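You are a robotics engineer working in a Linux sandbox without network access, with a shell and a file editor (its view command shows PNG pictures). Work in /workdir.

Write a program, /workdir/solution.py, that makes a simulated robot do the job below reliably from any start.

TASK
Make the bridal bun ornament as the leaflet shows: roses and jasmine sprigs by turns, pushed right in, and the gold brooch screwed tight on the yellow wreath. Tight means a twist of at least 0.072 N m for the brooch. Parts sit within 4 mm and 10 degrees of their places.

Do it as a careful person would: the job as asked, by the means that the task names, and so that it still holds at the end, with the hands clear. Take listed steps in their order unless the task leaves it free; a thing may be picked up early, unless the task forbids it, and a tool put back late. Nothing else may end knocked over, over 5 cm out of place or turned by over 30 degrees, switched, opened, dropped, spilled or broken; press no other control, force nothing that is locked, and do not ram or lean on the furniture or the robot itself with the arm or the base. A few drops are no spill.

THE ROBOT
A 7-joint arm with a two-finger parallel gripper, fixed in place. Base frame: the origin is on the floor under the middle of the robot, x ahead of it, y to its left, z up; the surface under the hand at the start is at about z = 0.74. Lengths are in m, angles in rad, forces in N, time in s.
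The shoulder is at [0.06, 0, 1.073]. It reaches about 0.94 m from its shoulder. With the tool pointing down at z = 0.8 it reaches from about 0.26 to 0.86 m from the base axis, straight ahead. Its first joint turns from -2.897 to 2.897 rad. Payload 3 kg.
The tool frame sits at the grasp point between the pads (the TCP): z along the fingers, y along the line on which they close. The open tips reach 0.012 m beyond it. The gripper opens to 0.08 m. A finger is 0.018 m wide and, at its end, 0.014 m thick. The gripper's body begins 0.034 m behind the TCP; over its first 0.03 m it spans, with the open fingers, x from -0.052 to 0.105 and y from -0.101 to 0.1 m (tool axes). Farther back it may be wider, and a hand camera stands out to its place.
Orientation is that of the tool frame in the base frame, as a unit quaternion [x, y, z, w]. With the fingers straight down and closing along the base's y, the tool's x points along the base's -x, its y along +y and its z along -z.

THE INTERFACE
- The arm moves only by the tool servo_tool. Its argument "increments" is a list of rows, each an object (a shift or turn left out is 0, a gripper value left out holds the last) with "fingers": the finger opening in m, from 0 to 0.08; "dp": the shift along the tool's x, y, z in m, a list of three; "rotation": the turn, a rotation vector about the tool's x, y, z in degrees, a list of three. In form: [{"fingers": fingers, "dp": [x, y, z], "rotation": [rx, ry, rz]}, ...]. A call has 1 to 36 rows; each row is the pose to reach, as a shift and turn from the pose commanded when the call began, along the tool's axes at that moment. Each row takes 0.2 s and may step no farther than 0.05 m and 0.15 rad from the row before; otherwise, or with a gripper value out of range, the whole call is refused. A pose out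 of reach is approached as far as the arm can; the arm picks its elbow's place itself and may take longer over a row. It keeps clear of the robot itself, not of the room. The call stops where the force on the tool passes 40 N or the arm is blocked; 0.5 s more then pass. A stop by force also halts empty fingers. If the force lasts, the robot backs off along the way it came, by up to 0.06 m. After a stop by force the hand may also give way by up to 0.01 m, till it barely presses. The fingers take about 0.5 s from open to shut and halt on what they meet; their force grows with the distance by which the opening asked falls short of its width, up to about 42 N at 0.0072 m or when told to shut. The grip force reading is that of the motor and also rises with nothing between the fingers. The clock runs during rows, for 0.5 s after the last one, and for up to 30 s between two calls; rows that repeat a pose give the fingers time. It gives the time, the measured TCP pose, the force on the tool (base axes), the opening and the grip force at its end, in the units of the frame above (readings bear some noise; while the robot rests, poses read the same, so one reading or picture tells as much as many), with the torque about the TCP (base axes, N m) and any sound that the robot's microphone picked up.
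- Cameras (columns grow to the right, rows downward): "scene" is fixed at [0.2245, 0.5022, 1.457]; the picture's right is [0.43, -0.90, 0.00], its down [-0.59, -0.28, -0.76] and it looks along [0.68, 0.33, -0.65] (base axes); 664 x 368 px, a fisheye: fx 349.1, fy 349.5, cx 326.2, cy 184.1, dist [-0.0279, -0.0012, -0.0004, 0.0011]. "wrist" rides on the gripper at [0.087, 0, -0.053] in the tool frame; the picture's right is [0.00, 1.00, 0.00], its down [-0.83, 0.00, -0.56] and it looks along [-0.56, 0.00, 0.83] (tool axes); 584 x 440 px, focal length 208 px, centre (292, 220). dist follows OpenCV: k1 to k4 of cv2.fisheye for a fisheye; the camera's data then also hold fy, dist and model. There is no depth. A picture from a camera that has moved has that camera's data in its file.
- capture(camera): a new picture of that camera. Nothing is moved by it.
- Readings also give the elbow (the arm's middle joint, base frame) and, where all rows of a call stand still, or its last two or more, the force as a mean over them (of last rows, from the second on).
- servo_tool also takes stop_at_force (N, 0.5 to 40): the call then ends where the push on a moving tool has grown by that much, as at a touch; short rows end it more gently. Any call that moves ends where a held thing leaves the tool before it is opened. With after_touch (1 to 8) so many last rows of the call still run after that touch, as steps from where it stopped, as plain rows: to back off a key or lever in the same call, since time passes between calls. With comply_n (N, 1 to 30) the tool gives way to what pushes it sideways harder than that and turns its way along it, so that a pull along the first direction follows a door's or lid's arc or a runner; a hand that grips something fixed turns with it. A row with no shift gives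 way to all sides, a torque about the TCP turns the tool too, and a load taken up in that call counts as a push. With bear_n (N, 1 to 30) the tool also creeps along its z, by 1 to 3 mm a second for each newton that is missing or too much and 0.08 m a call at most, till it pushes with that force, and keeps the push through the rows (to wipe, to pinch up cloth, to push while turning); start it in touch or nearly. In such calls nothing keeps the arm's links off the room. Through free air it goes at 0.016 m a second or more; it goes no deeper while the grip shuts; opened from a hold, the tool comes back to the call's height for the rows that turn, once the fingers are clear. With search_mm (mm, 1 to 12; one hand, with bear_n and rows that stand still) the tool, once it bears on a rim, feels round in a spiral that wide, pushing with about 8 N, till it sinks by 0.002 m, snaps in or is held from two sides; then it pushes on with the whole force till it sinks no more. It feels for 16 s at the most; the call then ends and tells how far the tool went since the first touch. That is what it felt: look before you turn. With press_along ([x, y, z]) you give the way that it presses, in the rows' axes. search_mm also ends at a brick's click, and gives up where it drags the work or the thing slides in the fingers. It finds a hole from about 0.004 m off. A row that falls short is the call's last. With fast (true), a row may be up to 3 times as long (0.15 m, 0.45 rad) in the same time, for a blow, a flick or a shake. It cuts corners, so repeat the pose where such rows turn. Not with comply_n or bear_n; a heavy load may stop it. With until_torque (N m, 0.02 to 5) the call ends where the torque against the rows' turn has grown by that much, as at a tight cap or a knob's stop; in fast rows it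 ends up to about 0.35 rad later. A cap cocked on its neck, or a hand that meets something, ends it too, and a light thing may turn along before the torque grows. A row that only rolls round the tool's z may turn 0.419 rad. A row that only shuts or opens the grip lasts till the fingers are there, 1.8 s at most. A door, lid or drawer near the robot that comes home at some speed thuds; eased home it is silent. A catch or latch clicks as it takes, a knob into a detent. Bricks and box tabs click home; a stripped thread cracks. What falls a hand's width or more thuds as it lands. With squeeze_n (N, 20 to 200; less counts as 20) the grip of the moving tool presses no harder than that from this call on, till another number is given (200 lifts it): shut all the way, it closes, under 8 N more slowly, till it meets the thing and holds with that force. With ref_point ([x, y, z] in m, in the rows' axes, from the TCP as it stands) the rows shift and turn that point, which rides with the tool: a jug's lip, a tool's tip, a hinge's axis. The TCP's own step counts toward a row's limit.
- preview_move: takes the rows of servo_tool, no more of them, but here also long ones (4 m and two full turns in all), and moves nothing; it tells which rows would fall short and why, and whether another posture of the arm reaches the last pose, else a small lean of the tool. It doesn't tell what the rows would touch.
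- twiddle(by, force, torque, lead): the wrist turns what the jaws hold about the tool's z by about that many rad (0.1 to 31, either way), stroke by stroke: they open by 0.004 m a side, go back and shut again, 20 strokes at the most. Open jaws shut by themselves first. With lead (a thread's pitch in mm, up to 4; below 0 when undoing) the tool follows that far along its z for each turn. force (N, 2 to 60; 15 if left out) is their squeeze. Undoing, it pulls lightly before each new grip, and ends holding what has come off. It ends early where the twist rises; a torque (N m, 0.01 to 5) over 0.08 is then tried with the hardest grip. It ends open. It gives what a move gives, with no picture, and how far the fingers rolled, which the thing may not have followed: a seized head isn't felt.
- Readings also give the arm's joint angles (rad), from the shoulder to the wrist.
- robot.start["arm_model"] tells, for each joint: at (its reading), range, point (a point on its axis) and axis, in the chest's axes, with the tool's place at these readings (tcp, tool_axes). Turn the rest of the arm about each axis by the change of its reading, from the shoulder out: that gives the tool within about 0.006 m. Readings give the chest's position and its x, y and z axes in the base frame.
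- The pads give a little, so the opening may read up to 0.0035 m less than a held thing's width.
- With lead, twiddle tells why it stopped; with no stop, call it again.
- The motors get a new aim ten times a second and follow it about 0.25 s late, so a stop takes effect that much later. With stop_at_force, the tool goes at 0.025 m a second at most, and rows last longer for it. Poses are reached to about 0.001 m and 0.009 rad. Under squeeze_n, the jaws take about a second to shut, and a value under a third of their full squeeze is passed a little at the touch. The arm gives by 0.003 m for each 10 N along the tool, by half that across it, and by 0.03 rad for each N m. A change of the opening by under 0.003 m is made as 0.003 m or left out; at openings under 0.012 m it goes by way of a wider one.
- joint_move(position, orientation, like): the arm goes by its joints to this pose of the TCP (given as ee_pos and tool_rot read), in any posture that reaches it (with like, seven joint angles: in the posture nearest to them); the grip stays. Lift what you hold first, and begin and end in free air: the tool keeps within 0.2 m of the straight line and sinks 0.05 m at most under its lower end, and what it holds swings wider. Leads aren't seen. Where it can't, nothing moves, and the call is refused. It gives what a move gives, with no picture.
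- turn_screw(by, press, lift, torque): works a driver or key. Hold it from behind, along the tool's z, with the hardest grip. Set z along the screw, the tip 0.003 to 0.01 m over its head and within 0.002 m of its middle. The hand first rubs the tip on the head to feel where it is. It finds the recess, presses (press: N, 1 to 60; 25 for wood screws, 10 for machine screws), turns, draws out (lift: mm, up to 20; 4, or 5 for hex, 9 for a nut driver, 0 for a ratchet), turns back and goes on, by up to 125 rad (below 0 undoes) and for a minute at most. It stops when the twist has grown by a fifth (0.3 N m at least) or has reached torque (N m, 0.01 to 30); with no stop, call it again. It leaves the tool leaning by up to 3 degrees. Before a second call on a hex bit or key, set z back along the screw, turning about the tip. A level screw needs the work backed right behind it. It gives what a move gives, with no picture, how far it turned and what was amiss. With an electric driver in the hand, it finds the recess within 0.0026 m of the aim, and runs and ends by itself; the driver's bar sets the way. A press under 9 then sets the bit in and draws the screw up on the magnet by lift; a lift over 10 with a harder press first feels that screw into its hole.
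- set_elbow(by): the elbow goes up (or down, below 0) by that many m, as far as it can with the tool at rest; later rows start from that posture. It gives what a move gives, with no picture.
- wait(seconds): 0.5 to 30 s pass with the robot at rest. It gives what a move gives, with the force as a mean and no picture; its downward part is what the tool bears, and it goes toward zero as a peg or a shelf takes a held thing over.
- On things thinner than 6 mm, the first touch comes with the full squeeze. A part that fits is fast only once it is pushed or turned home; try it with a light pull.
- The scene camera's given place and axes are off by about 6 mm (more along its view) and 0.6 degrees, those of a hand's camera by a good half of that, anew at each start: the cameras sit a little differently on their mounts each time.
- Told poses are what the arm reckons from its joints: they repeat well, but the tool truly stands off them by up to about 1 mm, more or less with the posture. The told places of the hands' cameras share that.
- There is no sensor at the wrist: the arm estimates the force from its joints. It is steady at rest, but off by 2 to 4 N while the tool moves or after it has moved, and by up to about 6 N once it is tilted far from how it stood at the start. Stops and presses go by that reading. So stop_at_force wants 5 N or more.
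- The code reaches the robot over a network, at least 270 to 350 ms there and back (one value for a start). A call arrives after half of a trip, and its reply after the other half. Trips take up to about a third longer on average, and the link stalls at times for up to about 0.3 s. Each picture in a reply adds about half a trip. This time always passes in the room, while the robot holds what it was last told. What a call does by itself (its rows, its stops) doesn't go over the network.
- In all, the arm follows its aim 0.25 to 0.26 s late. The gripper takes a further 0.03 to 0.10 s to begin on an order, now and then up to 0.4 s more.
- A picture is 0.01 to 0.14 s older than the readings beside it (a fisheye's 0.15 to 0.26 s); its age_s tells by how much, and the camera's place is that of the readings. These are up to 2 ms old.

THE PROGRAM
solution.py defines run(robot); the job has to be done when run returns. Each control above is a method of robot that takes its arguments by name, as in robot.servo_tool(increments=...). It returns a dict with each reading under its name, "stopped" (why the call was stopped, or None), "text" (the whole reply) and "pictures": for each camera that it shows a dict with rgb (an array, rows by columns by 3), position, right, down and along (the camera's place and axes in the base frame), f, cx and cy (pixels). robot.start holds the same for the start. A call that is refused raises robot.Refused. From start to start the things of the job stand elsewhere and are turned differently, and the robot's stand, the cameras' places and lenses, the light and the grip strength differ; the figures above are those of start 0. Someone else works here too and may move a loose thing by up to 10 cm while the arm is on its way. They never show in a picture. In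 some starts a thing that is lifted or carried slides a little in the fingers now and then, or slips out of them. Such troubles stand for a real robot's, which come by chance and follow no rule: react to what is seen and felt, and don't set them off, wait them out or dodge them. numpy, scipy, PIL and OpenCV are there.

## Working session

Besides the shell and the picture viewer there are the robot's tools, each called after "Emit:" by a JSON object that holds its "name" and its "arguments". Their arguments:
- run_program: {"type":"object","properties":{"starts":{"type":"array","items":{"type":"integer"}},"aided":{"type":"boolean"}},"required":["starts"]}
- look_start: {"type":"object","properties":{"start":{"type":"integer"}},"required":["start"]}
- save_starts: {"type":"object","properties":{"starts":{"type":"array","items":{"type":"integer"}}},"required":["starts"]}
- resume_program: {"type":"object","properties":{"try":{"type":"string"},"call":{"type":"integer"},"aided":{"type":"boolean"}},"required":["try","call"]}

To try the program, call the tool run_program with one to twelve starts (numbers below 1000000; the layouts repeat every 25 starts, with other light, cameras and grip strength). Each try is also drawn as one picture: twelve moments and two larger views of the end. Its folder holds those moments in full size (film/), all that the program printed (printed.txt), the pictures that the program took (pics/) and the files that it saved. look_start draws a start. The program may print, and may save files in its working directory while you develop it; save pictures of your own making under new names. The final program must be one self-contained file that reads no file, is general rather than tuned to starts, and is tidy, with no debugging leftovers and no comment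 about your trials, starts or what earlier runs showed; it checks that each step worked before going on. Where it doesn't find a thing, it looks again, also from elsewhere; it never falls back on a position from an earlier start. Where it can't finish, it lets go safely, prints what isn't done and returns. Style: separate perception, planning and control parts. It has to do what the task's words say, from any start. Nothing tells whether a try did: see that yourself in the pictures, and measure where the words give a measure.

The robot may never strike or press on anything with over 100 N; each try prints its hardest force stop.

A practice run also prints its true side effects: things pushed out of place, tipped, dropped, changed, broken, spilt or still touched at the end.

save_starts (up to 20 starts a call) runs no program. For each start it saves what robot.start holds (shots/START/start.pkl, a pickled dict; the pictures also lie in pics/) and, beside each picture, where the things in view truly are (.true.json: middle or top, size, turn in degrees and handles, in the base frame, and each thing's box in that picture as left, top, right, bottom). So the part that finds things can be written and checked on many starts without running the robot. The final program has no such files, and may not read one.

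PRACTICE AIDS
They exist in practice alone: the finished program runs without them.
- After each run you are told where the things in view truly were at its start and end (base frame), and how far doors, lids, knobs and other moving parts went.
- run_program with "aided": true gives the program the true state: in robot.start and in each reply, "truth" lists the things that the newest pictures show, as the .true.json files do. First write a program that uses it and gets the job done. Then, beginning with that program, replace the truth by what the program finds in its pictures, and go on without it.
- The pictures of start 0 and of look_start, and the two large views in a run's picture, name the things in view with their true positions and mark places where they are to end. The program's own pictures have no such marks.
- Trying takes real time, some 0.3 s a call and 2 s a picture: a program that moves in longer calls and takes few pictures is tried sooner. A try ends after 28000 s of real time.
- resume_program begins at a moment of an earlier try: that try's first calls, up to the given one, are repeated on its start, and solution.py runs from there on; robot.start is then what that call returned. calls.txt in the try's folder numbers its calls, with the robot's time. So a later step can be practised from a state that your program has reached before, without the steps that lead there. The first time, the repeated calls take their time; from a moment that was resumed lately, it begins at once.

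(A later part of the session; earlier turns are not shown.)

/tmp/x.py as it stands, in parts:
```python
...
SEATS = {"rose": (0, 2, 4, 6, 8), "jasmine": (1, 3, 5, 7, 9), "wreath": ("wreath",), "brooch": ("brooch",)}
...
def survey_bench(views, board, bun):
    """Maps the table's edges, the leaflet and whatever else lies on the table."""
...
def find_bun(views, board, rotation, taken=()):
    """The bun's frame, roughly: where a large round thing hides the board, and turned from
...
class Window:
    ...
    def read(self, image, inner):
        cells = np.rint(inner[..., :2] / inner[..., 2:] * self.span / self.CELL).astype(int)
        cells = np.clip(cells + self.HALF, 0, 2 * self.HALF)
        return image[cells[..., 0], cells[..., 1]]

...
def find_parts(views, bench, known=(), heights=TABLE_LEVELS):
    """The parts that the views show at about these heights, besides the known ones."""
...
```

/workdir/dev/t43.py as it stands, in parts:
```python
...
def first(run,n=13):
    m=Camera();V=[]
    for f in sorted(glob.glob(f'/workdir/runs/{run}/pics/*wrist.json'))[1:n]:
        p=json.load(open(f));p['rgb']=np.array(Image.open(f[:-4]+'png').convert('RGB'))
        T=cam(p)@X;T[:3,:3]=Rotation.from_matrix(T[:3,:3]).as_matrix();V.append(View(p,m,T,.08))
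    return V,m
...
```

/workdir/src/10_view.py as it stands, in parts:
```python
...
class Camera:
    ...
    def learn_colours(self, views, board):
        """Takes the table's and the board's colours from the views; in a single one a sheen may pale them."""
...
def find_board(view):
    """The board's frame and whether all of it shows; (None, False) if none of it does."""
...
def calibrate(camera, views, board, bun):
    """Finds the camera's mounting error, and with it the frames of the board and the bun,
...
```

```bash
cd /workdir && cat src/40_job.py
```

```text
class Scout:
    """Takes the camera round, and keeps what is known: the bench, the loose parts, the seats
    that are taken with the height of the part over its home, how far aside of its seat's axis each of
    these was last seen, and how many parts have been searched for in vain."""

    def __init__(self, rig):
        self.rig, self.bench, self.calibrated = rig, None, False
        self.loose, self.taken, self.aside, self.lost = [], {}, {}, 0

    def parts(self, without=None):
        return ([part for part in self.loose if part is not without]
                + [seated_part(self.bench, seat).raised(height)
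                   for seat, height in self.taken.items() if seat != without])

    def obstacles(self, without=None):
        return obstacles_at(self.bench, self.parts(without))

    def free_seats(self, kind):
        return [seat for seat in SEATS[kind] if seat not in self.taken]

    def cocked_by(self, seat):
        """How far aside the head of a pin is that has stuck in its eyelet; nil for all other parts."""
        aside = self.aside.get(seat, 0 * UP)
        return aside * (seat not in SEATED_TOPS and self.taken[seat] > 0.0035 and norm(aside) > 0.0025)

    def missing(self, kinds=SEATS):
        """How many parts of these kinds are neither known to lie somewhere, nor seated, nor held."""
        known = [part.kind for part in (*self.parts(), self.rig.held) if part]
        return sum(max(len(SEATS[kind]) - known.count(kind), 0) for kind in kinds)

    def look(self, target, eye, yaw, obstacles=None):
        """A view of the target from about that eye and yaw."""
        rig, obstacles = self.rig, obstacles or self.obstacles()
        opening = WIDE_OPEN if rig.grip is None else None
        poses = vantages(rig.arm, obstacles, target, eye, yaw, opening or rig.opening, rig.held)
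        rig.travel(poses[:, None], obstacles, opening)
        return rig.view()

    def tour(self, stops):
        """Views from those of the stops that can be reached. A stop is (target, eye, yaw in
        degrees) in the board's frame."""
        board, views = self.bench.board, []
        facing = np.arctan2(board[1, 0], board[0, 0])
        for target, eye, yaw in stops:
            with suppress(Setback):
                views.append(self.look(carry(board, target), carry(board, eye), facing + np.radians(yaw)))
        if len(views) < 2:
            raise Setback("the camera cannot be taken round")
        return views

    def close_ups(self, target, yaw=None):
        """Two near views of a spot, from either side."""
        yaw = yaw_and_lean(self.rig.pose[:3, :3])[0] if yaw is None else yaw
        eye = target + 0.14 * UP - 0.04 * heading(yaw)
        eyes = sorted((eye + side * heading(yaw + np.pi / 2) for side in (-0.05, 0.05)),
                      key=lambda eye: norm(eye - carry(self.rig.pose, CAMERA_ON_TOOL)))
        return [self.look(target, eye, yaw) for eye in eyes]

    def overlook(self, spot):
        bearing = self.rig.arm.bearing(spot)
        return self.look(spot, spot + 0.38 * UP - 0.15 * heading(bearing), bearing,
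                         None if self.bench else unknown_room())

    def seek_board(self):
        """Follows what shows of the board, or else looks round, till one view holds all of it."""
        view = self.rig.view()
        ahead = self.rig.arm.bearing(self.rig.pose[:3, 3])
        for swing in (0.0, 0.7, -0.7, 1.4, -1.4):
            for _ in range(3):
                board, whole = find_board(view)
                if whole:
                    return board, view
                if board is None or norm(board[:2, 3]) > 0.95:
                    break
                view = self.overlook(board[:3, 3])
            view = self.overlook(0.6 * heading(ahead + swing) + TABLE_Z * UP)
        raise Setback("the board is not to be seen")

    def map_bench(self):
        """Finds the board, calibrates the camera on it and maps all that lies round it."""
        board, overview = self.seek_board()
        self.rig.camera.learn_colours([overview], board)
        self.bench = survey_bench([overview], board, find_bun([overview], board, board[:3, :3]))
        views = [overview, *self.tour(FRONT_STOPS + BUN_STOPS + BACK_STOPS)]
        self.rig.camera.learn_colours(views, board)
        frames = calibrate(self.rig.camera, views, board, find_bun(views, board, board[:3, :3]))
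        if frames is None:
            raise Setback("the views of the board do not agree")
        self.bench, self.calibrated = survey_bench(views, *frames), True
        self.loose = find_parts(views, self.bench)

    def remap(self):
        """Maps the table and what stands on it anew, and has the parts surveyed next."""
        views = [self.overlook(self.bench.bun[:3, 3]), *self.tour(FRONT_STOPS + BUN_STOPS + BACK_STOPS)]
        self.rig.camera.learn_colours(views, self.bench.board)
        self.bench, self.lost = survey_bench(views, self.bench.board, self.bench.bun), -1

    def place_bun(self, views, guess):
        """Places the bun anew near a guess: by the blooms in it, and more finely by its free
        eyelets or by what is on its post. Tells whether the views show it there."""
        pins = [seated_part(replace(self.bench, bun=guess), seat).raised(height)
                for seat, height in self.taken.items() if seat not in SEATED_TOPS]
        rough = fit_blooms(views, guess, pins) if len(pins) > 6 else None
        guess = guess if rough is None else rough
        bun = refit(guess, lambda pose, reach: [mark for view in views
                                                for mark in bun_marks(view, pose, reach, self.taken)], 2)
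        if bun is None:
            top = "brooch" if "brooch" in self.taken else "wreath"
            disc_seen = fit_disc(views, Part(top, carry(guess, SEATED_TOPS[top] * UP), UP))
            bun = shifted(guess, (disc_seen.centre - guess[:3, 3]) * [1, 1, 0]) if disc_seen else rough
        if bun is not None:
            self.bench = replace(self.bench, bun=bun)
        return bun is not None

    def survey(self):
        """Looks over the whole bench and places the board, the bun and all parts anew."""
        for _ in range(2):
            views = self.tour(SURVEY_STOPS)
            board = refit(self.bench.board, lambda pose, reach: [mark for view in views
                                                                 for mark in holder_marks(view, pose, reach)], 8)
            if board is not None:
                break
            self.bench = replace(self.bench, board=self.seek_board()[0])
        else:
            raise Setback("the board cannot be placed")
        self.bench = replace(self.bench, board=board)
        if not (self.place_bun(views, self.bench.bun)
                or self.place_bun(views, find_bun(views, board, self.bench.bun[:3, :3], self.taken))):
            raise Setback("the bun cannot be placed")
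        self.loose = []
        self.gather(views)
        if self.missing() > self.lost:
            self.gather(self.check_seats(), BUN_LEVELS)
        if self.missing() > self.lost:
            self.gather(views + self.tour(WIDER_STOPS))
        self.lost = self.missing()

    def gather(self, views, heights=TABLE_LEVELS):
        self.loose += find_parts(views, self.bench, self.parts(), heights)

    def inspect(self, part, yaw=None):
        """Places a part and its neighbours anew from close by, and gives the part."""
        views = self.close_ups(part.centre, yaw)
        near = [other for other in self.loose if norm(other.centre - part.centre) < 0.075
                and all(view.shows(other.balls[:, :3]).all() for view in views)]
        found = {}
        for old in dict.fromkeys([part, *near]):
            self.loose.remove(old)
            found[old] = find_again(views, self.bench, old, self.parts())
            self.loose += [found[old]] if found[old] else []
        if self.missing():
            self.gather(views)
        if found[part] is None:
            raise Setback(f"the {part.kind} is not where it was")
        return found[part]

    def sight_bun(self, yaw=None):
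        """Places the bun anew from close by, and gives the views."""
        views = self.close_ups(carry(self.bench.bun, PLATE_HEIGHT * UP), yaw)
        if not self.place_bun(views, self.bench.bun):
            self.lost = -1
            raise Setback("the bun is not where it was")
        return views

    def measure_seat(self, views, seat):
        """Notes how far in a seat's part is; tells whether the views show it there."""
        home = seated_part(self.bench, seat)
        covered = seat == "wreath" and "brooch" in self.taken
        seen = home if covered else find_seated(views, self.bench, home, self.parts(seat))
        if seen is not None:
            self.taken[seat] = seen.height_over(home)
            self.aside[seat] = seen.centre - home.at(self.taken[seat])
        return seen is not None

    def check_seats(self):
        """Measures all seated parts and looks whether a missing one has slipped into a seat. A seat counts
        as free again if its part hasn't been seen there since the hand was at it and not even its colour
        shows, from a second side either. Gives the views."""
        unseen, yaw, shown = list(self.taken), None, set()
        for _ in range(2):
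            views = self.sight_bun(yaw)
            unseen = [seat for seat in unseen if not self.measure_seat(views, seat) and seat not in self.aside]
            for seat in unseen:
                if all(shows_colour(view, seated_part(self.bench, seat).raised(self.taken[seat])) for view in views):
                    shown.add(seat)
            if not unseen:
                break
            yaw = yaw_and_lean(self.rig.pose[:3, :3])[0] - np.copysign(1.2, self.rig.arm.roll(self.rig.pose))
        for seat in set(unseen) - shown:
            del self.taken[seat]
        for kind in SEATS:
            for seat in self.free_seats(kind):
                if self.missing([kind]):
                    self.measure_seat(views, seat)
        return views


class Job:
    """The steps of the job."""

    def __init__(self, robot):
        self.rig = Rig(robot)
        self.scout = Scout(self.rig)
        self.pick = None
        self.tried, self.judged, self.finished = [], [], []
        self.nudged, self.stalled, self.fresh_starts, self.tight = 0, 0, 0, False

    def unfinished_seats(self):
        """The taken seats whose part isn't right home."""
        return [seat for seat, height in self.scout.taken.items()
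                if height > RIGHT_HOME or (seat == "brooch" and not self.tight)]

    def tries_near(self, pose):
        """How often the hand has been near a pose since the last part went right home."""
        return sum(norm(tried[:3, 3] - pose[:3, 3]) < 0.015 for tried in self.tried)

    def resting_places(self, kind):
        """Where a part can be laid down and stays easy to grip once all pins are in."""
        scout = self.scout
        pins = [seated_part(scout.bench, seat) for seat in range(10)]
        return resting_places(self.rig.arm, obstacles_at(scout.bench, scout.parts() + pins), scout.bench, kind)

    def plan(self, parts, seats):
        """The picks for the easiest of the parts; makeshift grips only come in where no square
        one is good, and a pick like one that has failed comes late."""
        arm, scout = self.rig.arm, self.scout
        places, plans = self.resting_places(parts[0].kind), []
        for picks_of in (square_picks, makeshift_picks):
            for part in parts:
                obstacles = scout.obstacles(part)
                picks = [replace(pick, cost=pick.cost + RETRY_COST * likeness(pick.pose, self.tried))
                         for pick in picks_of(arm, obstacles, part)]
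                plans += with_sequels(arm, obstacles, scout.bench, picks, seats, places)
                plans.sort(key=lambda pick: pick.cost)
                if plans and (picks_of is makeshift_picks or plans[0].cost < RETRY_COST):
                    break
            if plans and plans[0].cost < GOOD_COST:
                break
            parts = [plans[0].part] if plans else parts
        return [pick for pick in plans if pick.part is plans[0].part][:16]

    def go_to(self, options):
        """Goes to where the last straight move of the best reachable pick or placing begins;
        empty fingers are set for it first."""
        rig = self.rig
        if not options:
            raise Setback("there is no room for the hand")
        options = in_order(rig.arm, rig.pose, options, self.tried)
        if rig.grip is None:
            rig.ready_fingers(options[0].opening, self.scout.obstacles())
            options = [option for option in options if option.opening == options[0].opening]
        try:
            options = [options[rig.travel([option.way() for option in options], self.scout.obstacles())]]
        finally:
            self.tried.append(options[0].pose)
        return options[0]

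    def take(self, picks):
        """Grips a part and lifts it."""
        rig, scout = self.rig, self.scout
        self.pick = pick = self.go_to(picks)
        self.nudged = 0
        seen = glimpse(rig.view(), scout.bench, pick.part, scout.parts(pick.part))
        if seen is None or norm(seen.centre - pick.part.centre) > 0.003:
            raise Setback(f"the {pick.part.kind} has moved")
        try:
            if rig.feel_to(pick.pose) > 0.004:
                raise Setback("the hand met something on its way down")
            rig.shut_on(pick.grip, self.tries_near(pick.pose) - 1)
            held = pick.part.moved(np.linalg.inv(rig.pose))
            held.centre[1] = pick.grip.held.centre[1]
            rig.grip = replace(pick.grip, held=held)
        finally:
            rig.slide(pick.way()[0])
        rig.check_hold()
        scout.loose.remove(pick.part)

    def sight_held(self):
        """Measures how the part lies in the fingers, and gives the view."""
        rig, scout = self.rig, self.scout
        rig.check_hold()
        view, expected = rig.pinched(rig.view()), rig.held.moved(rig.pose)
        seen = glimpse(view, scout.bench, expected, scout.parts())
        if seen is None or norm(seen.centre - expected.centre) > 0.005 or seen.axis @ expected.axis < np.cos(0.17):
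            raise Setback(f"the {expected.kind} has slid in the fingers")
        rig.grip.held = seen.moved(np.linalg.inv(rig.pose))
        return view

    def let_go(self, placing):
        rig = self.rig
        rig.grip = None
        if rig.opening < placing.opening - 0.002:
            rig.set_fingers(placing.opening)
        rig.slide(frame(rig.pose[:3, :3], placing.way()[0, :3, 3]))

    def lay_down(self):
        """Lays the held part in a clear spot, or else back where it was."""
        rig, scout = self.rig, self.scout
        try:
            placing = self.go_to(layings(rig.arm, scout.obstacles(), rig.grip, self.resting_places(rig.held.kind))[:40])
        except Setback:
            if rig.grip is None:
                raise
            placing = self.go_to([self.pick.undone()])
        rig.feel_to(placing.pose, 0.003)
        scout.loose.append(placing.part)
        self.let_go(placing)

    def bring_home(self, placing):
        """Takes the held part into its seat and tells how far over its home it may still be. A
        pin that fits tightly slides back in the light grip; it is left standing in its eyelet."""
        rig, scout, how = self.rig, self.scout, HANDLING[placing.part.kind]
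        home, before = seated_part(scout.bench, placing.seat), self.sight_held()
        placing.pose = aligned(placing.pose, rig.held, placing.part)
        try:
            rig.feel_to(aligned(placing.pose, rig.held, home.raised(how.engaged + 0.008)), 0.004)
            rig.feel_to(aligned(placing.pose, rig.held, home.raised(how.probe)), 0.002)
            slid = 0.0
            if home.kind in PIN_KINDS:
                slid = slide_between(before, rig.pinched(rig.view()), rig.held, scout.bench, scout.parts())
            elif home.kind == "wreath":
                self.sight_held()
            height = np.inf if slid is None else rig.held.moved(rig.pose).height_over(home) + slid
            if height > how.engaged:
                raise Setback(f"the {home.kind} does not go in")
        except Setback:
            rig.slide(placing.way()[0], 0.004)
            raise
        if how.probe > placing.part.height_over(home) + 0.001 and slid < 0.0023:
            rig.feel_to(placing.pose, 0.002)
        return height

    def run_down(self):
        """Spins the brooch down the free part of its thread."""
        self.rig.grip = None
        for _ in range(2):
            self.rig.call("twiddle", by=FREE_RUN / 2, force=15, torque=0.06, lead=1.0)
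            if "twist" in self.rig.stopped:
                break

    def screw_tight(self):
        """Turns the brooch, which stands between the open fingers, on till it is tight."""
        rig, how, firm = self.rig, HANDLING["brooch"], 0
        height = rig.pose[2, 3]
        for _ in range(16):
            rig.wind_back([*rig.pose[:2, 3], height])
            rig.set_fingers(how.pinch)
            if not rig.feels_hold():
                rig.set_fingers(how.release)
                return
            angle = 0.0
            while np.isfinite(angle) and firm < FIRM_TWISTS and rig.roll_left() > 2 * SHORT_TWIST:
                angle = rig.twist()
                firm = firm + 1 if angle < SHORT_TWIST else 0
            rig.ease_off(how.release)
            self.tight = firm == FIRM_TWISTS
            if self.tight:
                return

    def fit(self, seats):
        """Sets the held part in one of the seats, if it is held well enough for that."""
        rig, scout = self.rig, self.scout
        placings = seatings(rig.arm, scout.obstacles(), scout.bench, rig.grip, seats)
        if placings:
            best = in_order(rig.arm, rig.pose, placings, self.tried)[0]
            scout.sight_bun(yaw_and_lean(best.pose[:3, :3])[0])
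            placing = self.go_to(seatings(rig.arm, scout.obstacles(), scout.bench, rig.grip, seats))
            scout.taken[placing.seat] = self.bring_home(placing)
            self.finished = [seat for seat in self.finished if seat != placing.seat]
            if placing.seat == "brooch":
                self.run_down()
                self.screw_tight()
            self.let_go(placing)
            if placing.part.kind not in PIN_KINDS:
                scout.check_seats()

    def straighten(self, placing, height, aside):
        """Sets the fingertips on a pin that stands cocked in its eyelet and draws its head onto the axis."""
        rig, axis = self.rig, placing.part.axis
        rig.slide(shifted(rig.pose, aside))
        rig.push_to(shifted(placing.pose, aside + (height - 0.002) * axis), TOUCH)
        rig.slide(shifted(rig.pose, -1.6 * aside - 0.0015 * axis), 0.001, stop_at_force=2 * TOUCH)

    def finish(self, seat):
        """Pushes a seated part right in with the fingertips, harder each time that it is needed,
        or screws the brooch on further; then looks how it sits."""
        rig, scout = self.rig, self.scout
        home, aside = seated_part(scout.bench, seat), scout.cocked_by(seat)
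        placing = self.go_to(finishings(rig.arm, scout.obstacles(seat), home, scout.taken[seat], aside))
        force, beyond = PRESSES[self.finished.count(seat)]
        self.finished.append(seat)
        scout.aside.pop(seat, None)
        if seat == "brooch":
            rig.feel_to(placing.pose)
            self.screw_tight()
        else:
            if aside.any():
                self.straighten(placing, scout.taken[seat], aside)
            rig.push_to(shifted(placing.pose, -beyond * home.axis), force)
        scout.taken[seat] = 0.0
        self.let_go(placing)
        scout.check_seats()
        if seat in scout.taken and seat not in self.unfinished_seats():
            self.tried = []

    def nudge(self, part):
        """Pushes a part with a fingertip to where it is easier to grip; tells whether there is a way to."""
        rig, scout = self.rig, self.scout
        placings = nudges(rig.arm, scout.obstacles(part), scout.bench, part)
        self.nudged += 1
        if placings:
            placing = self.go_to(placings)
            shift = placing.part.centre - part.centre
            if rig.feel_to(placing.pose) < 0.004:
                short = rig.feel_to(shifted(placing.pose, shift + NUDGE_SLACK * unit(shift)))
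                scout.loose[scout.loose.index(part)] = replace(part, centre=placing.part.centre - short * unit(shift))
                rig.slide(shifted(rig.pose, 0.003 * (UP - unit(shift))))
            rig.slide(shifted(rig.pose, placing.back))
        return bool(placings)

    def awkward(self, picks):
        """Whether the best of the picks is too shallow to trust, or picks there have failed twice."""
        if not picks:
            return True
        held = picks[0].grip.held
        return held.middle[2] > HANDLING[held.kind].trusted or self.tries_near(picks[0].pose) > 1

    def advance(self, parts, seats):
        """Takes the easiest of the parts and, if the grip allows, sets it in one of the seats; one
        that lies awkwardly is nudged instead. Tells whether any of them can be gripped."""
        picks = self.plan(parts, seats) if parts else []
        if not picks:
            return False
        part = self.scout.inspect(picks[0].part, yaw_and_lean(picks[0].pose[:3, :3])[0])
        seats = seats if part.kind in PIN_KINDS or part.axis[2] > UPRIGHT else ()
        picks = self.plan([part], seats)
        if not (self.awkward(picks) and self.nudged < 2 and self.nudge(part)):
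            self.take(picks)
            self.fit(seats)
        return True

    def clear_round_bun(self):
        """Takes up a part that the pins would hem in; tells whether there was one."""
        scout = self.scout
        for part in list(scout.loose):
            if all(norm(part.centre - spot) > 0.01 for spot in self.judged):
                seats = scout.free_seats("rose") if part.kind == "rose" else ()
                moved = hemmed_in(self.rig.arm, scout.bench, part) and self.advance([part], seats)
                self.judged.append(part.centre)
                if moved:
                    return True
        return False

    def add_part(self):
        """Takes up the next part in the leaflet's order, or else a pin that lies in its way;
        tells whether there was one."""
        scout = self.scout
        for kind in filter(scout.free_seats, SEATS):
            wanted = [part for part in scout.loose if part.kind == kind]
            in_the_way = [pin for pin in scout.loose if pin.kind in PIN_KINDS and pin.kind != kind
                          and any(norm(pin.centre - part.centre) < 0.06 for part in wanted)]
            if kind == "brooch" and "wreath" not in scout.taken:
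                break
            if (self.advance(wanted, scout.free_seats(kind)) or self.advance(in_the_way, ())
                    or any(self.nudged < 5 and self.nudge(scout.inspect(part)) for part in wanted[:1])):
                return True
        return False

    def start_afresh(self):
        """Lifts the hand and takes a new look at everything; tells whether that is still worth it."""
        self.fresh_starts += 1
        if self.fresh_starts > MAX_FRESH_STARTS:
            return False
        self.nudged = self.stalled = 0
        self.rig.feel_to(shifted(self.rig.pose, 0.03 * UP), 0.004)
        self.scout.remap()
        return True

    def step(self):
        """Does the next thing that is to be done; tells whether there was one."""
        scout = self.scout
        unfinished = [seat for seat in self.unfinished_seats() if self.finished.count(seat) < len(PRESSES)]
        if not scout.calibrated:
            scout.map_bench()
        elif self.stalled >= MAX_STALLED:
            return self.start_afresh()
        elif scout.missing() > scout.lost:
            scout.survey()
        elif self.rig.grip:
            self.lay_down()
        elif unfinished:
            self.finish(unfinished[0])
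        else:
            return any(map(scout.free_seats, SEATS)) and (
                self.clear_round_bun() or self.add_part() or self.start_afresh())
        return True

    def work(self):
        setbacks = 0
        for _ in range(MAX_STEPS):
            try:
                if not self.step():
                    break
                self.stalled = 0
            except Setback as setback:
                print(f"Trying again: {setback}.")
                setbacks, self.stalled = setbacks + 1, self.stalled + 1
                if setbacks > MAX_SETBACKS:
                    break

    def leave(self):
        """Lays down what is still held, takes the hand clear and tells what isn't done."""
        rig, scout = self.rig, self.scout
        with suppress(Setback):
            if rig.grip:
                self.lay_down()
            if scout.bench:
                scout.overlook(scout.bench.bun[:3, 3])
        undone = [f"{len(scout.free_seats(kind))} x {kind} not fitted" for kind in filter(scout.free_seats, SEATS)]
        undone += [f"a {seated_part(scout.bench, seat).kind} not right home" for seat in self.unfinished_seats()]
        print(f"Not done: {', '.join(undone)}." if undone else "The ornament is finished.")


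def run(robot):
    job = Job(robot)
    job.work()
    job.leave()
```

```bash
cd /workdir && cp dev/first.pkl /tmp/first_old.pkl; cat > dev/t44.py <<'E'
exec(open('/workdir/dev/t43.py').read().split("def one")[0])
def one(run):
    V,m=first(run)
    for k in range(4):
        board,whole=find_board(V[k])
        if whole: break
    m.learn_colours([V[k]],board);views=V[k:k+9]
    m.learn_colours(views,board)
    fr=calibrate(m,views,board,find_bun(views,board,board[:3,:3]))
    if fr is None: return run,None
    b=survey_bench(views,*fr)
    P=find_parts(views,b)
    return run,(k,board,fr,vars(m),b.edges,len(b.clutter),[(p.kind,p.centre) for p in P])
if __name__=='__main__':
    runs=[os.path.basename(d) for r in ('047','051','055','056','065','068','069','075') for d in sorted(glob.glob(f'/workdir/runs/{r}_*'))]
    with Pool(4) as P: A=P.map(one,runs,1)
    R={k:v for k,v in A if v}
    print([k for k,v in A if not v])
    pickle.dump(R,open('/tmp/first2.pkl','wb'));print(len(runs),len(R))
    E=np.array([v[4] for v in R.values()]);print(np.percentile(E,[0,5,50,95,100],axis=0))
    print(np.percentile([v[5] for v in R.values()],[0,5,50,95,100]))
    for r in sorted(R,key=lambda r:int(r[9:])%25):
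        v=R[r];kinds=[k for k,_ in v[6]]
        if abs(v[4][0]+.58)>.08 or v[4][1]<.5 or v[5]>55 or [kinds.count(k) for k in SEATS]!=[5,5,1,1]: print(r,'%.2f %.2f %.2f c%d'%(*v[4],v[5]),[kinds.count(k) for k in SEATS])
E
time OMP_NUM_THREADS=1 python dev/t44.py; nproc
```

```text
[]
87 87
[[-0.5775  0.5375 -0.2   ]
 [-0.5775  0.5475 -0.1975]
 [-0.5775  0.615  -0.1975]
 [-0.575   0.6175 -0.1975]
 [-0.57    0.6175 -0.195 ]]
[ 0.   0.  23.  40.4 59. ]
047_start55 -0.58 0.55 -0.20 c59 [5, 5, 1, 1]
075_start168 -0.58 0.56 -0.20 c0 [4, 5, 1, 1]
2
real	8m2.411s
user	15m34.393s
sys	0m8.582s
```

```bash
cd /workdir && cat src/00_head.py src/03_const.py src/10_view.py
```

```text
"""Makes the bridal bun ornament: five roses and five jasmine sprigs by turns in the
bun's eyelets, then the wreath on the post, then the brooch screwed down on it.

The file has four parts: geometry, perception (wrist camera only), planning and control.
"""
from contextlib import suppress
from dataclasses import dataclass, field, replace
from functools import cached_property, lru_cache, partial
from itertools import product

import cv2
import numpy as np
from scipy import ndimage
from scipy.optimize import least_squares
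from scipy.spatial import KDTree
from scipy.spatial.distance import cdist
from scipy.spatial.transform import Rotation

# =============================================================================
# The parts' measures (m). The board frame lies in the middle of the board's top face,
# x along the board and y away from the robot. A pin's places count along its axis from
# the middle of the head, towards the bloom.
# =============================================================================

TABLE_Z = 0.74
BOARD_HALF = np.array([0.32, 0.115])
BOARD_THICK = 0.012

HOLDERS = np.array([(side * x, y, 0.026) for side in (-1, 1) for x, y in
                    ((0.135, -0.075), (0.135, 0.0), (0.135, 0.075), (0.2, -0.04), (0.2, 0.04))])
HOLDER_BORE = 0.0024
STANDS = np.array([(-0.275, 0.0, 0.008), (0.27, 0.0, 0.008)])

EYELET_RING, EYELET_HEIGHT, EYELET_RIM = 0.0448, 0.0567, 0.00575
EYELET_LEAN = np.radians(25.0)
PLATE_HEIGHT, PLATE_RADIUS, POST_HEIGHT = 0.063, 0.011, 0.082

LEAFLET_WIDTH, LEAFLET_LENGTH, LEAFLET_LEAN = 0.42, 0.282, np.radians(20.0)

HEAD_TOP, CALYX_FOOT, PIN_TIP = 0.01, -0.018, -0.042
PIN_KINDS, SEATED_HEIGHT = ("rose", "jasmine"), 0.018

# The seats of each kind, in the leaflet's order: the eyelets by their numbers, then the post.
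SEATS = {"rose": (0, 2, 4, 6, 8), "jasmine": (1, 3, 5, 7, 9), "wreath": ("wreath",), "brooch": ("brooch",)}
SEATED_TOPS = {"wreath": 0.075, "brooch": 0.092}

# The convex pieces of each kind of pin: their tint and outline as (place, radius).
STALK = (("stalk", ((PIN_TIP, 0.0005), (-0.04, 0.0013), (-0.037, 0.002), (CALYX_FOOT, 0.002))),
         ("stalk", ((CALYX_FOOT, 0.005), (-0.013, 0.0056))),
         ("stalk", ((-0.013, 0.0056), (-0.009, 0.0072))))
OUTLINES = {
    "rose": STALK + (("red", ((-0.009, 0.007), (-0.0065, 0.01), (-0.003, 0.0122),
                              (0.005, 0.0135), (0.008, 0.0103), (HEAD_TOP, 0.0068))),),
    "jasmine": STALK + (("white", ((-0.0055, 0.0078), (-0.0038, 0.0108), (0.0005, 0.013),
                                   (0.003, 0.0118), (0.0085, 0.0066), (0.0102, 0.0015))),),
}

# Rings of balls that fill each kind of part: (place, the ring's radius, the balls' radius, count).
PIN_BULK = ((0.0, 0.0038, 0.0102, 6), (-0.014, 0.0, 0.0065, 1), (-0.022, 0.0, 0.003, 1),
            (-0.028, 0.0, 0.003, 1), (-0.034, 0.0, 0.003, 1), (-0.04, 0.0, 0.002, 1))
BULK = {"rose": PIN_BULK, "jasmine": PIN_BULK,
        "wreath": ((-0.008, 0.023, 0.0065, 16), (-0.008, 0.013, 0.005, 10), (-0.005, 0.004, 0.006, 6)),
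        "brooch": ((-0.009, 0.007, 0.0105, 8),)}

# The wreath's and the brooch's face as rings of colour: (weight, tint, inner and outer radius),
# and the round edges on the wreath's top: (radius, colour weights that make the inside the brighter).
FACES = {"wreath": ((1.5, "yellow", 0.018, 0.026), (-1.5, "yellow", 0.0, 0.012),
                    (0.5, "white", 0.004, 0.009)),
         "brooch": ((0.8, "red", 0.0, 0.006), (0.9, "white", 0.009, 0.014))}
WREATH_EDGES = ((0.009, (0.3, 0.3, 0.3)), (0.0033, (-0.3, -0.3, -0.3)))

# Their skins, for when they lie anyhow: the outline as (place, radius) from the middle of the top round
# to the middle of the underside, with the tint up to each point. The wreath's two sides are alike.
SKINS = {"wreath": ((0.0, 0.009, "white"), (-0.001, 0.017, "green"), (0.0, 0.022, "yellow"),
                    (-0.002, 0.0275, "yellow"), (-0.0095, 0.0275, "yellow"), (-0.0115, 0.022, "yellow"),
                    (-0.0105, 0.017, "yellow"), (-0.0115, 0.009, "green"), (-0.0115, 0.0, "white")),
         "brooch": ((0.001, 0.004, "red"), (0.0, 0.008, "red"), (0.0, 0.0125, "white"), (-0.0035, 0.015, "white"),
                    (-0.008, 0.0155, "gold"), (-0.013, 0.0155, "gold"), (-0.017, 0.0155, "gold"),
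                    (-0.017, 0.012, "gold"), (-0.017, 0.007, "gold"), (-0.017, 0.0, "gold"))}

# The height of the brooch's middle as it lies on its face, on its side and on its back.
BROOCH_RESTS = (0.009, 0.0158, 0.0085)
# =============================================================================
# Perception
# =============================================================================

class Camera:
    """What is learnt of the wrist camera in a run and shared by all its views: how far it
    truly sits off its told place, and how it renders the table and the board."""

    def __init__(self):
        self.correction = np.eye(4)
        self.wood = np.array([190.0, 140.0, 80.0])
        self.blue = np.array([15.0, 105.0, 200.0])

    def learn_colours(self, views, board):
        """Takes the table's and the board's colours from the views; in a single one a sheen may pale them."""
        def colour_at(points):
            return np.median(np.vstack([view.sample(points[view.shows(points)]) for view in views]), 0)

        grid = np.stack(np.meshgrid(np.linspace(-1, 1, 40), np.linspace(-1, 1, 20), [0.0]), -1)
        grid = grid.reshape(-1, 3)
        rim = grid[np.abs(grid).max(1) == 1] * [*(BOARD_HALF + 0.04), 0] - BOARD_THICK * UP
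        self.wood, self.blue = colour_at(carry(board, rim)), colour_at(carry(board, grid * [*BOARD_HALF, 0]))
        for view in views:
            view.tints = self.tints(view.rgb)

    def unclipped(self, rgb):
        """The picture with the red restored where brightly lit wood has run out of it."""
        red, green, blue = np.moveaxis(rgb, -1, 0)
        wooden = (red > 242) & (np.abs(blue / (green + 1) - self.wood[2] / self.wood[1]) < 0.16)
        red = np.where(wooden, np.maximum(red, green * self.wood[0] / self.wood[1]), red)
        return np.stack([red, green, blue], -1)

    def tints(self, rgb):
        """How green, red, white, yellow and wooden each pixel is, from 0 to 1; how like a stalk
        (green, or else a thin dark line) and how like gold, which mirrors the board and the light."""
        level = np.median(rgb[is_blue(rgb), 2]) / self.blue[2] if is_blue(rgb).sum() > 5000 else 1.0
        rgb = self.unclipped(rgb) / np.clip(level, 0.6, 1.5)
        off_plane = np.cross(self.blue, self.wood)
        off_plane /= off_plane[1]
        unmix = np.linalg.pinv(np.array([self.wood, self.blue]))
        wood, blue = np.moveaxis(rgb @ unmix, -1, 0)
        rgb = rgb * 140.0 / self.wood[1]
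        excess = rgb @ off_plane
        r, g, b = np.moveaxis(rgb, -1, 0)
        grey, pallor = np.minimum(wood, blue / 0.5), blue / (np.abs(wood) + 0.02)
        tints = {"green": excess / (0.2 * g + 16) * ramp(g / (r + 1), 0.85, 1.0),
                 "red": ramp((r - 1.9 * g + 25) / (r + g + 20), 0.1, 0.55) * ramp(
                     (r + 25) / (b + 5), 1.2, 1.8),
                 "white": ramp(grey, 0.12, 0.45) * ramp(pallor, 0.14, 0.3),
                 "yellow": ramp(excess, 8, 25) * ramp(r / (g + 1), 0.95, 1.1),
                 "wood": ramp(wood, 0.1, 0.2) * ramp(-np.abs(pallor), -0.2, -0.12)
                 * ramp(-np.abs(excess), -18, -12)}
        round_it = cv2.morphologyEx(np.float32(r + b), cv2.MORPH_CLOSE, np.ones((5, 5)))
        thin = ramp(1 - (r + b + 20) / (round_it + 20), 0.15, 0.5) * (1 - tints["white"])
        tints["stalk"] = np.maximum(tints["green"], 0.6 * thin)
        tints["gold"] = np.maximum(ramp(excess / (g + 20), 0.04, 0.11) * (0.6 + 0.4 * (r > 0.95 * g)),
                                   0.6 * tints["white"])
        return {name: np.clip(tint, 0, 1).astype(np.float32) for name, tint in tints.items()}


def ramp(value, low, high):
    return np.clip((value - low) / (high - low), 0.0, 1.0)


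class View:
    """A picture of the wrist camera with the means to measure in it."""
    BLOOM_WEIGHT = 1.0

    def __init__(self, picture, camera, tool, opening):
        self.rgb = np.asarray(picture["rgb"], np.float32)
        axes = np.column_stack([picture["right"], picture["down"], picture["along"]])
        self.told = frame(Rotation.from_matrix(axes).as_matrix(), picture["position"])
        self.focal = float(picture["f"])
        self.middle = np.array([picture["cx"], picture["cy"]]) - 0.5
        self.camera, self.tool, self.opening = camera, tool, opening
        self.backdrop = None

    @property
    def pose(self):
        return self.told @ self.camera.correction

    @cached_property
    def tints(self):
        return self.camera.tints(self.rgb)

    @property
    def eye(self):
        return self.pose[:3, 3]

    def project(self, points):
        inner = local(self.pose, points)
        return self.middle + self.focal * inner[..., :2] / np.maximum(inner[..., 2:], 1e-3)

    def rays(self, pixels):
        flat = (np.asarray(pixels, float) - self.middle) / self.focal
        return unit(np.concatenate([flat, np.ones_like(flat[..., :1])], -1)) @ self.pose[:3, :3].T

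    def on_level(self, pixels, height):
        """Where the pixels' rays meet a level plane."""
        rays, eye = self.rays(pixels), self.eye
        return eye + rays * (height - eye[2]) / np.minimum(rays[..., 2:], -1e-3)

    def at_pixels(self, pixels, image=None):
        image = self.rgb if image is None else image
        where = [pixels[..., 1], pixels[..., 0]]
        if image.ndim == 2:
            return ndimage.map_coordinates(image, where, order=1, mode="nearest")
        return np.stack([self.at_pixels(pixels, image[..., k]) for k in range(image.shape[2])], -1)

    def sample(self, points, image=None):
        return self.at_pixels(self.project(points), image)

    def shows(self, points):
        """Which points fall in the picture and are not behind the hand."""
        pixels = self.project(points)
        inside = np.all((pixels > 3) & (pixels < np.array(self.rgb.shape[1::-1]) - 4), axis=-1)
        eye = local(self.tool, self.eye)
        return inside & ~hand_hides(eye, local(self.tool, points), self.opening)


class PinchedView(View):
    """A view for measuring a soft part that the fingers narrow to a share of its width. A
    pinched bloom is out of shape, so its outline counts for little."""
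    BLOOM_WEIGHT = 0.15

    def __init__(self, view, share):
        vars(self).update(vars(view))
        self.share, self.opening = share, view.opening / share

    def project(self, points):
        return super().project(carry(self.tool, local(self.tool, points) * [1.0, self.share, 1.0]))


def hand_hides(eye, points, opening):
    """Which points (tool frame) the fingers or the gripper's body hide from the camera."""
    low, high = hand_boxes(opening)
    way = (points - eye)[..., None, :]
    way = np.where(np.abs(way) < 1e-9, 1e-9, way)
    first = (low[:SIGHT_BOXES] - 0.001 - eye) / way
    second = (high[:SIGHT_BOXES] + 0.001 - eye) / way
    enter, leave = np.minimum(first, second).max(-1), np.maximum(first, second).min(-1)
    return np.any((enter < leave) & (enter < 1.0) & (leave > 0.0), axis=-1)


def is_blue(rgb):
    red, green, blue = np.moveaxis(rgb, -1, 0)
    return (blue > 1.9 * red + 8) & (blue > 1.15 * green) & (green > red)


def find_board(view):
    """The board's frame and whether all of it shows; (None, False) if none of it does."""
    mask = cv2.morphologyEx(is_blue(view.rgb).astype(np.uint8), cv2.MORPH_OPEN, np.ones((3, 3)))
    count, labels, stats, _ = cv2.connectedComponentsWithStats(mask)
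    top = TABLE_Z + BOARD_THICK
    for label in sorted(range(1, count), key=lambda k: -stats[k, cv2.CC_STAT_AREA])[:3]:
        points = view.on_level(np.argwhere(labels == label)[:, ::-1], top)
        corners = cv2.boxPoints(cv2.minAreaRect(np.float32(points[:, :2] * 1000))) / 1000
        long_side, short_side = sorted(np.diff(corners[:3], axis=0), key=lambda s: -norm(s))
        size, middle = norm(np.array([long_side, short_side])), corners.mean(0)
        if len(points) < 400 or norm(middle) > 1.2 or np.any(size > 2 * BOARD_HALF + 0.2):
            continue
        yaw = np.arctan2(long_side[1], long_side[0])
        if heading(yaw + np.pi / 2)[:2] @ middle < 0:
            yaw += np.pi
        whole = np.all(np.abs(size - 2 * BOARD_HALF) < 0.03)
        return frame(turn(yaw * UP), [*middle, top]), bool(whole)
    return None, False


def find_circle(view, centre, normal, radius, reach, contrast, slant=60.0):
    """The middle of a round edge near `centre`, in the circle's plane, or None. `contrast` weighs the
    colours so that the inside is brighter than the outside; `slant` (degrees) is the most oblique sight to trust."""
    first, second = across(normal)
    angles = np.linspace(0, 2 * np.pi, 32, endpoint=False)
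    spokes = np.column_stack([np.cos(angles), np.sin(angles)])
    plane = np.array([first, second])
    if not view.shows(centre + radius * spokes @ plane).all():
        return None
    if angle_between(view.eye - centre, normal) > np.radians(slant):
        return None
    step = 0.00025
    half = int((radius + reach + 0.003) / step)
    grid = np.stack(np.meshgrid(*[np.arange(-half, half + 1) * step] * 2, indexing="ij"), -1)
    patch = ndimage.gaussian_filter(view.sample(centre + grid @ plane) @ np.array(contrast), 1.2)
    slope = np.stack(np.gradient(patch), -1)
    soft = slope / np.sqrt(norm(slope)[..., None] + 0.5)
    span = int(reach / step)
    votes = np.zeros((2 * span + 1, 2 * span + 1))
    for spoke in spokes:
        i, j = np.round(half - span + spoke * radius / step).astype(int)
        votes -= soft[i:i + 2 * span + 1, j:j + 2 * span + 1] @ spoke
    middle = (np.array(np.unravel_index(votes.argmax(), votes.shape)) - span) * step
    radii = radius + np.linspace(-0.0015, 0.0015, 31)
    design = np.column_stack([spokes, np.ones(len(spokes))])
    for _ in range(2):
        where = (middle + radii[None, :, None] * spokes[:, None]) / step + half
        fall = -sum(spokes[:, k:k + 1] * ndimage.map_coordinates(
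            slope[..., k], [where[..., 0], where[..., 1]], order=1) for k in (0, 1))
        peak = np.maximum(fall - 0.6 * fall.max(1, keepdims=True), 0) + 1e-9
        edges = peak @ radii / peak.sum(1)
        good = fall.max(1) > 0.6
        for limit in (0.0008, 0.0005, 0.0005):
            if good.sum() < 20:
                return None
            fit = np.linalg.lstsq(design[good], edges[good], rcond=None)[0]
            good = (fall.max(1) > 0.6) & (np.abs(design @ fit - edges) < limit)
        middle = middle + fit[:2]
    if abs(fit[2] - radius) > 0.0008:
        return None
    return centre + middle @ plane


def eyelets():
    """The eyelets' mouths and outward axes in the bun's frame."""
    outward = heading(np.arange(10) * np.pi / 5)
    return (outward * EYELET_RING + UP * EYELET_HEIGHT,
            outward * np.sin(EYELET_LEAN) + UP * np.cos(EYELET_LEAN))


def bun_marks(view, bun, reach, taken=()):
    """Sightings (view, point in the bun's frame, pixel) of the eyelets and the plate, as far as
    their seats are not taken."""
    circles = dict(enumerate(zip(*eyelets(), [EYELET_RIM] * 10)), wreath=(PLATE_HEIGHT * UP, UP, PLATE_RADIUS))
    marks = []
    for seat, (middle, axis, radius) in circles.items():
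        if seat not in taken and norm(view.eye - bun[:3, 3]) < 0.32:
            seen = find_circle(view, carry(bun, middle), bun[:3, :3] @ axis, radius, reach, (0.7, 0.3, 0.0))
            if seen is not None:
                marks.append((view, middle, view.project(seen)))
    return marks


def holder_marks(view, board, reach):
    """Sightings (view, point in the board's frame, pixel) of the holders' bores."""
    marks = []
    for top in HOLDERS:
        if norm(carry(board, top) - view.eye) < 0.33:
            seen = find_circle(view, carry(board, top), UP, HOLDER_BORE, reach, (-0.6, -0.4, 0.0))
            if seen is not None:
                marks.append((view, top, view.project(seen)))
    return marks


def nudged(pose, change):
    """A level frame shifted along its own axes and turned about the vertical."""
    return pose @ frame(turn(change[3] * UP), change[:3])


def mark_errors(marks, pose):
    return np.ravel([view.project(carry(pose, point)) - pixel for view, point, pixel in marks])


def refit(pose, sight, least):
    """A level frame placed anew by the marks that `sight(frame, reach)` finds; None unless
    the least number of them agree."""
    for reach in (0.01, 0.002):
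        marks = sight(pose, reach)
        if len(marks) < least:
            return None
        pose = nudged(pose, least_squares(
            lambda x: np.append(mark_errors(marks, nudged(pose, x)), x / [0.02, 0.02, 0.0002, 0.1]),
            np.zeros(4), loss="cauchy", x_scale=0.001).x)
    return pose if np.median(np.abs(mark_errors(marks, pose))) < 0.8 else None


def calibrate(camera, views, board, bun):
    """Finds the camera's mounting error, and with it the frames of the board and the bun,
    from the holders and eyelets as seen from several sides. None if they don't agree."""
    change = np.zeros(14)
    slack = np.array([0.01] * 3 + [0.015] * 3 + [0.05, 0.05, 0.002, 0.05] * 2)

    def apply(x):
        camera.correction = frame(turn(x[3:6]), x[:3])
        return nudged(board, x[6:10]), nudged(bun, x[10:])

    def errors(x):
        new_board, new_bun = apply(x)
        return np.concatenate([mark_errors(bores, new_board), mark_errors(mouths, new_bun),
                               x / slack])

    for reach, scale in ((0.012, 1.5), (0.003, 0.5)):
        new_board, new_bun = apply(change)
        bores = [mark for view in views for mark in holder_marks(view, new_board, reach)]
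        mouths = [mark for view in views for mark in bun_marks(view, new_bun, reach)]
        if len(bores) < 12 or len(mouths) < 20:
            return None
        change = least_squares(errors, change, loss="cauchy", f_scale=scale, x_scale=0.001).x
    return apply(change) if np.median(np.abs(errors(change))) < 0.5 else None
```

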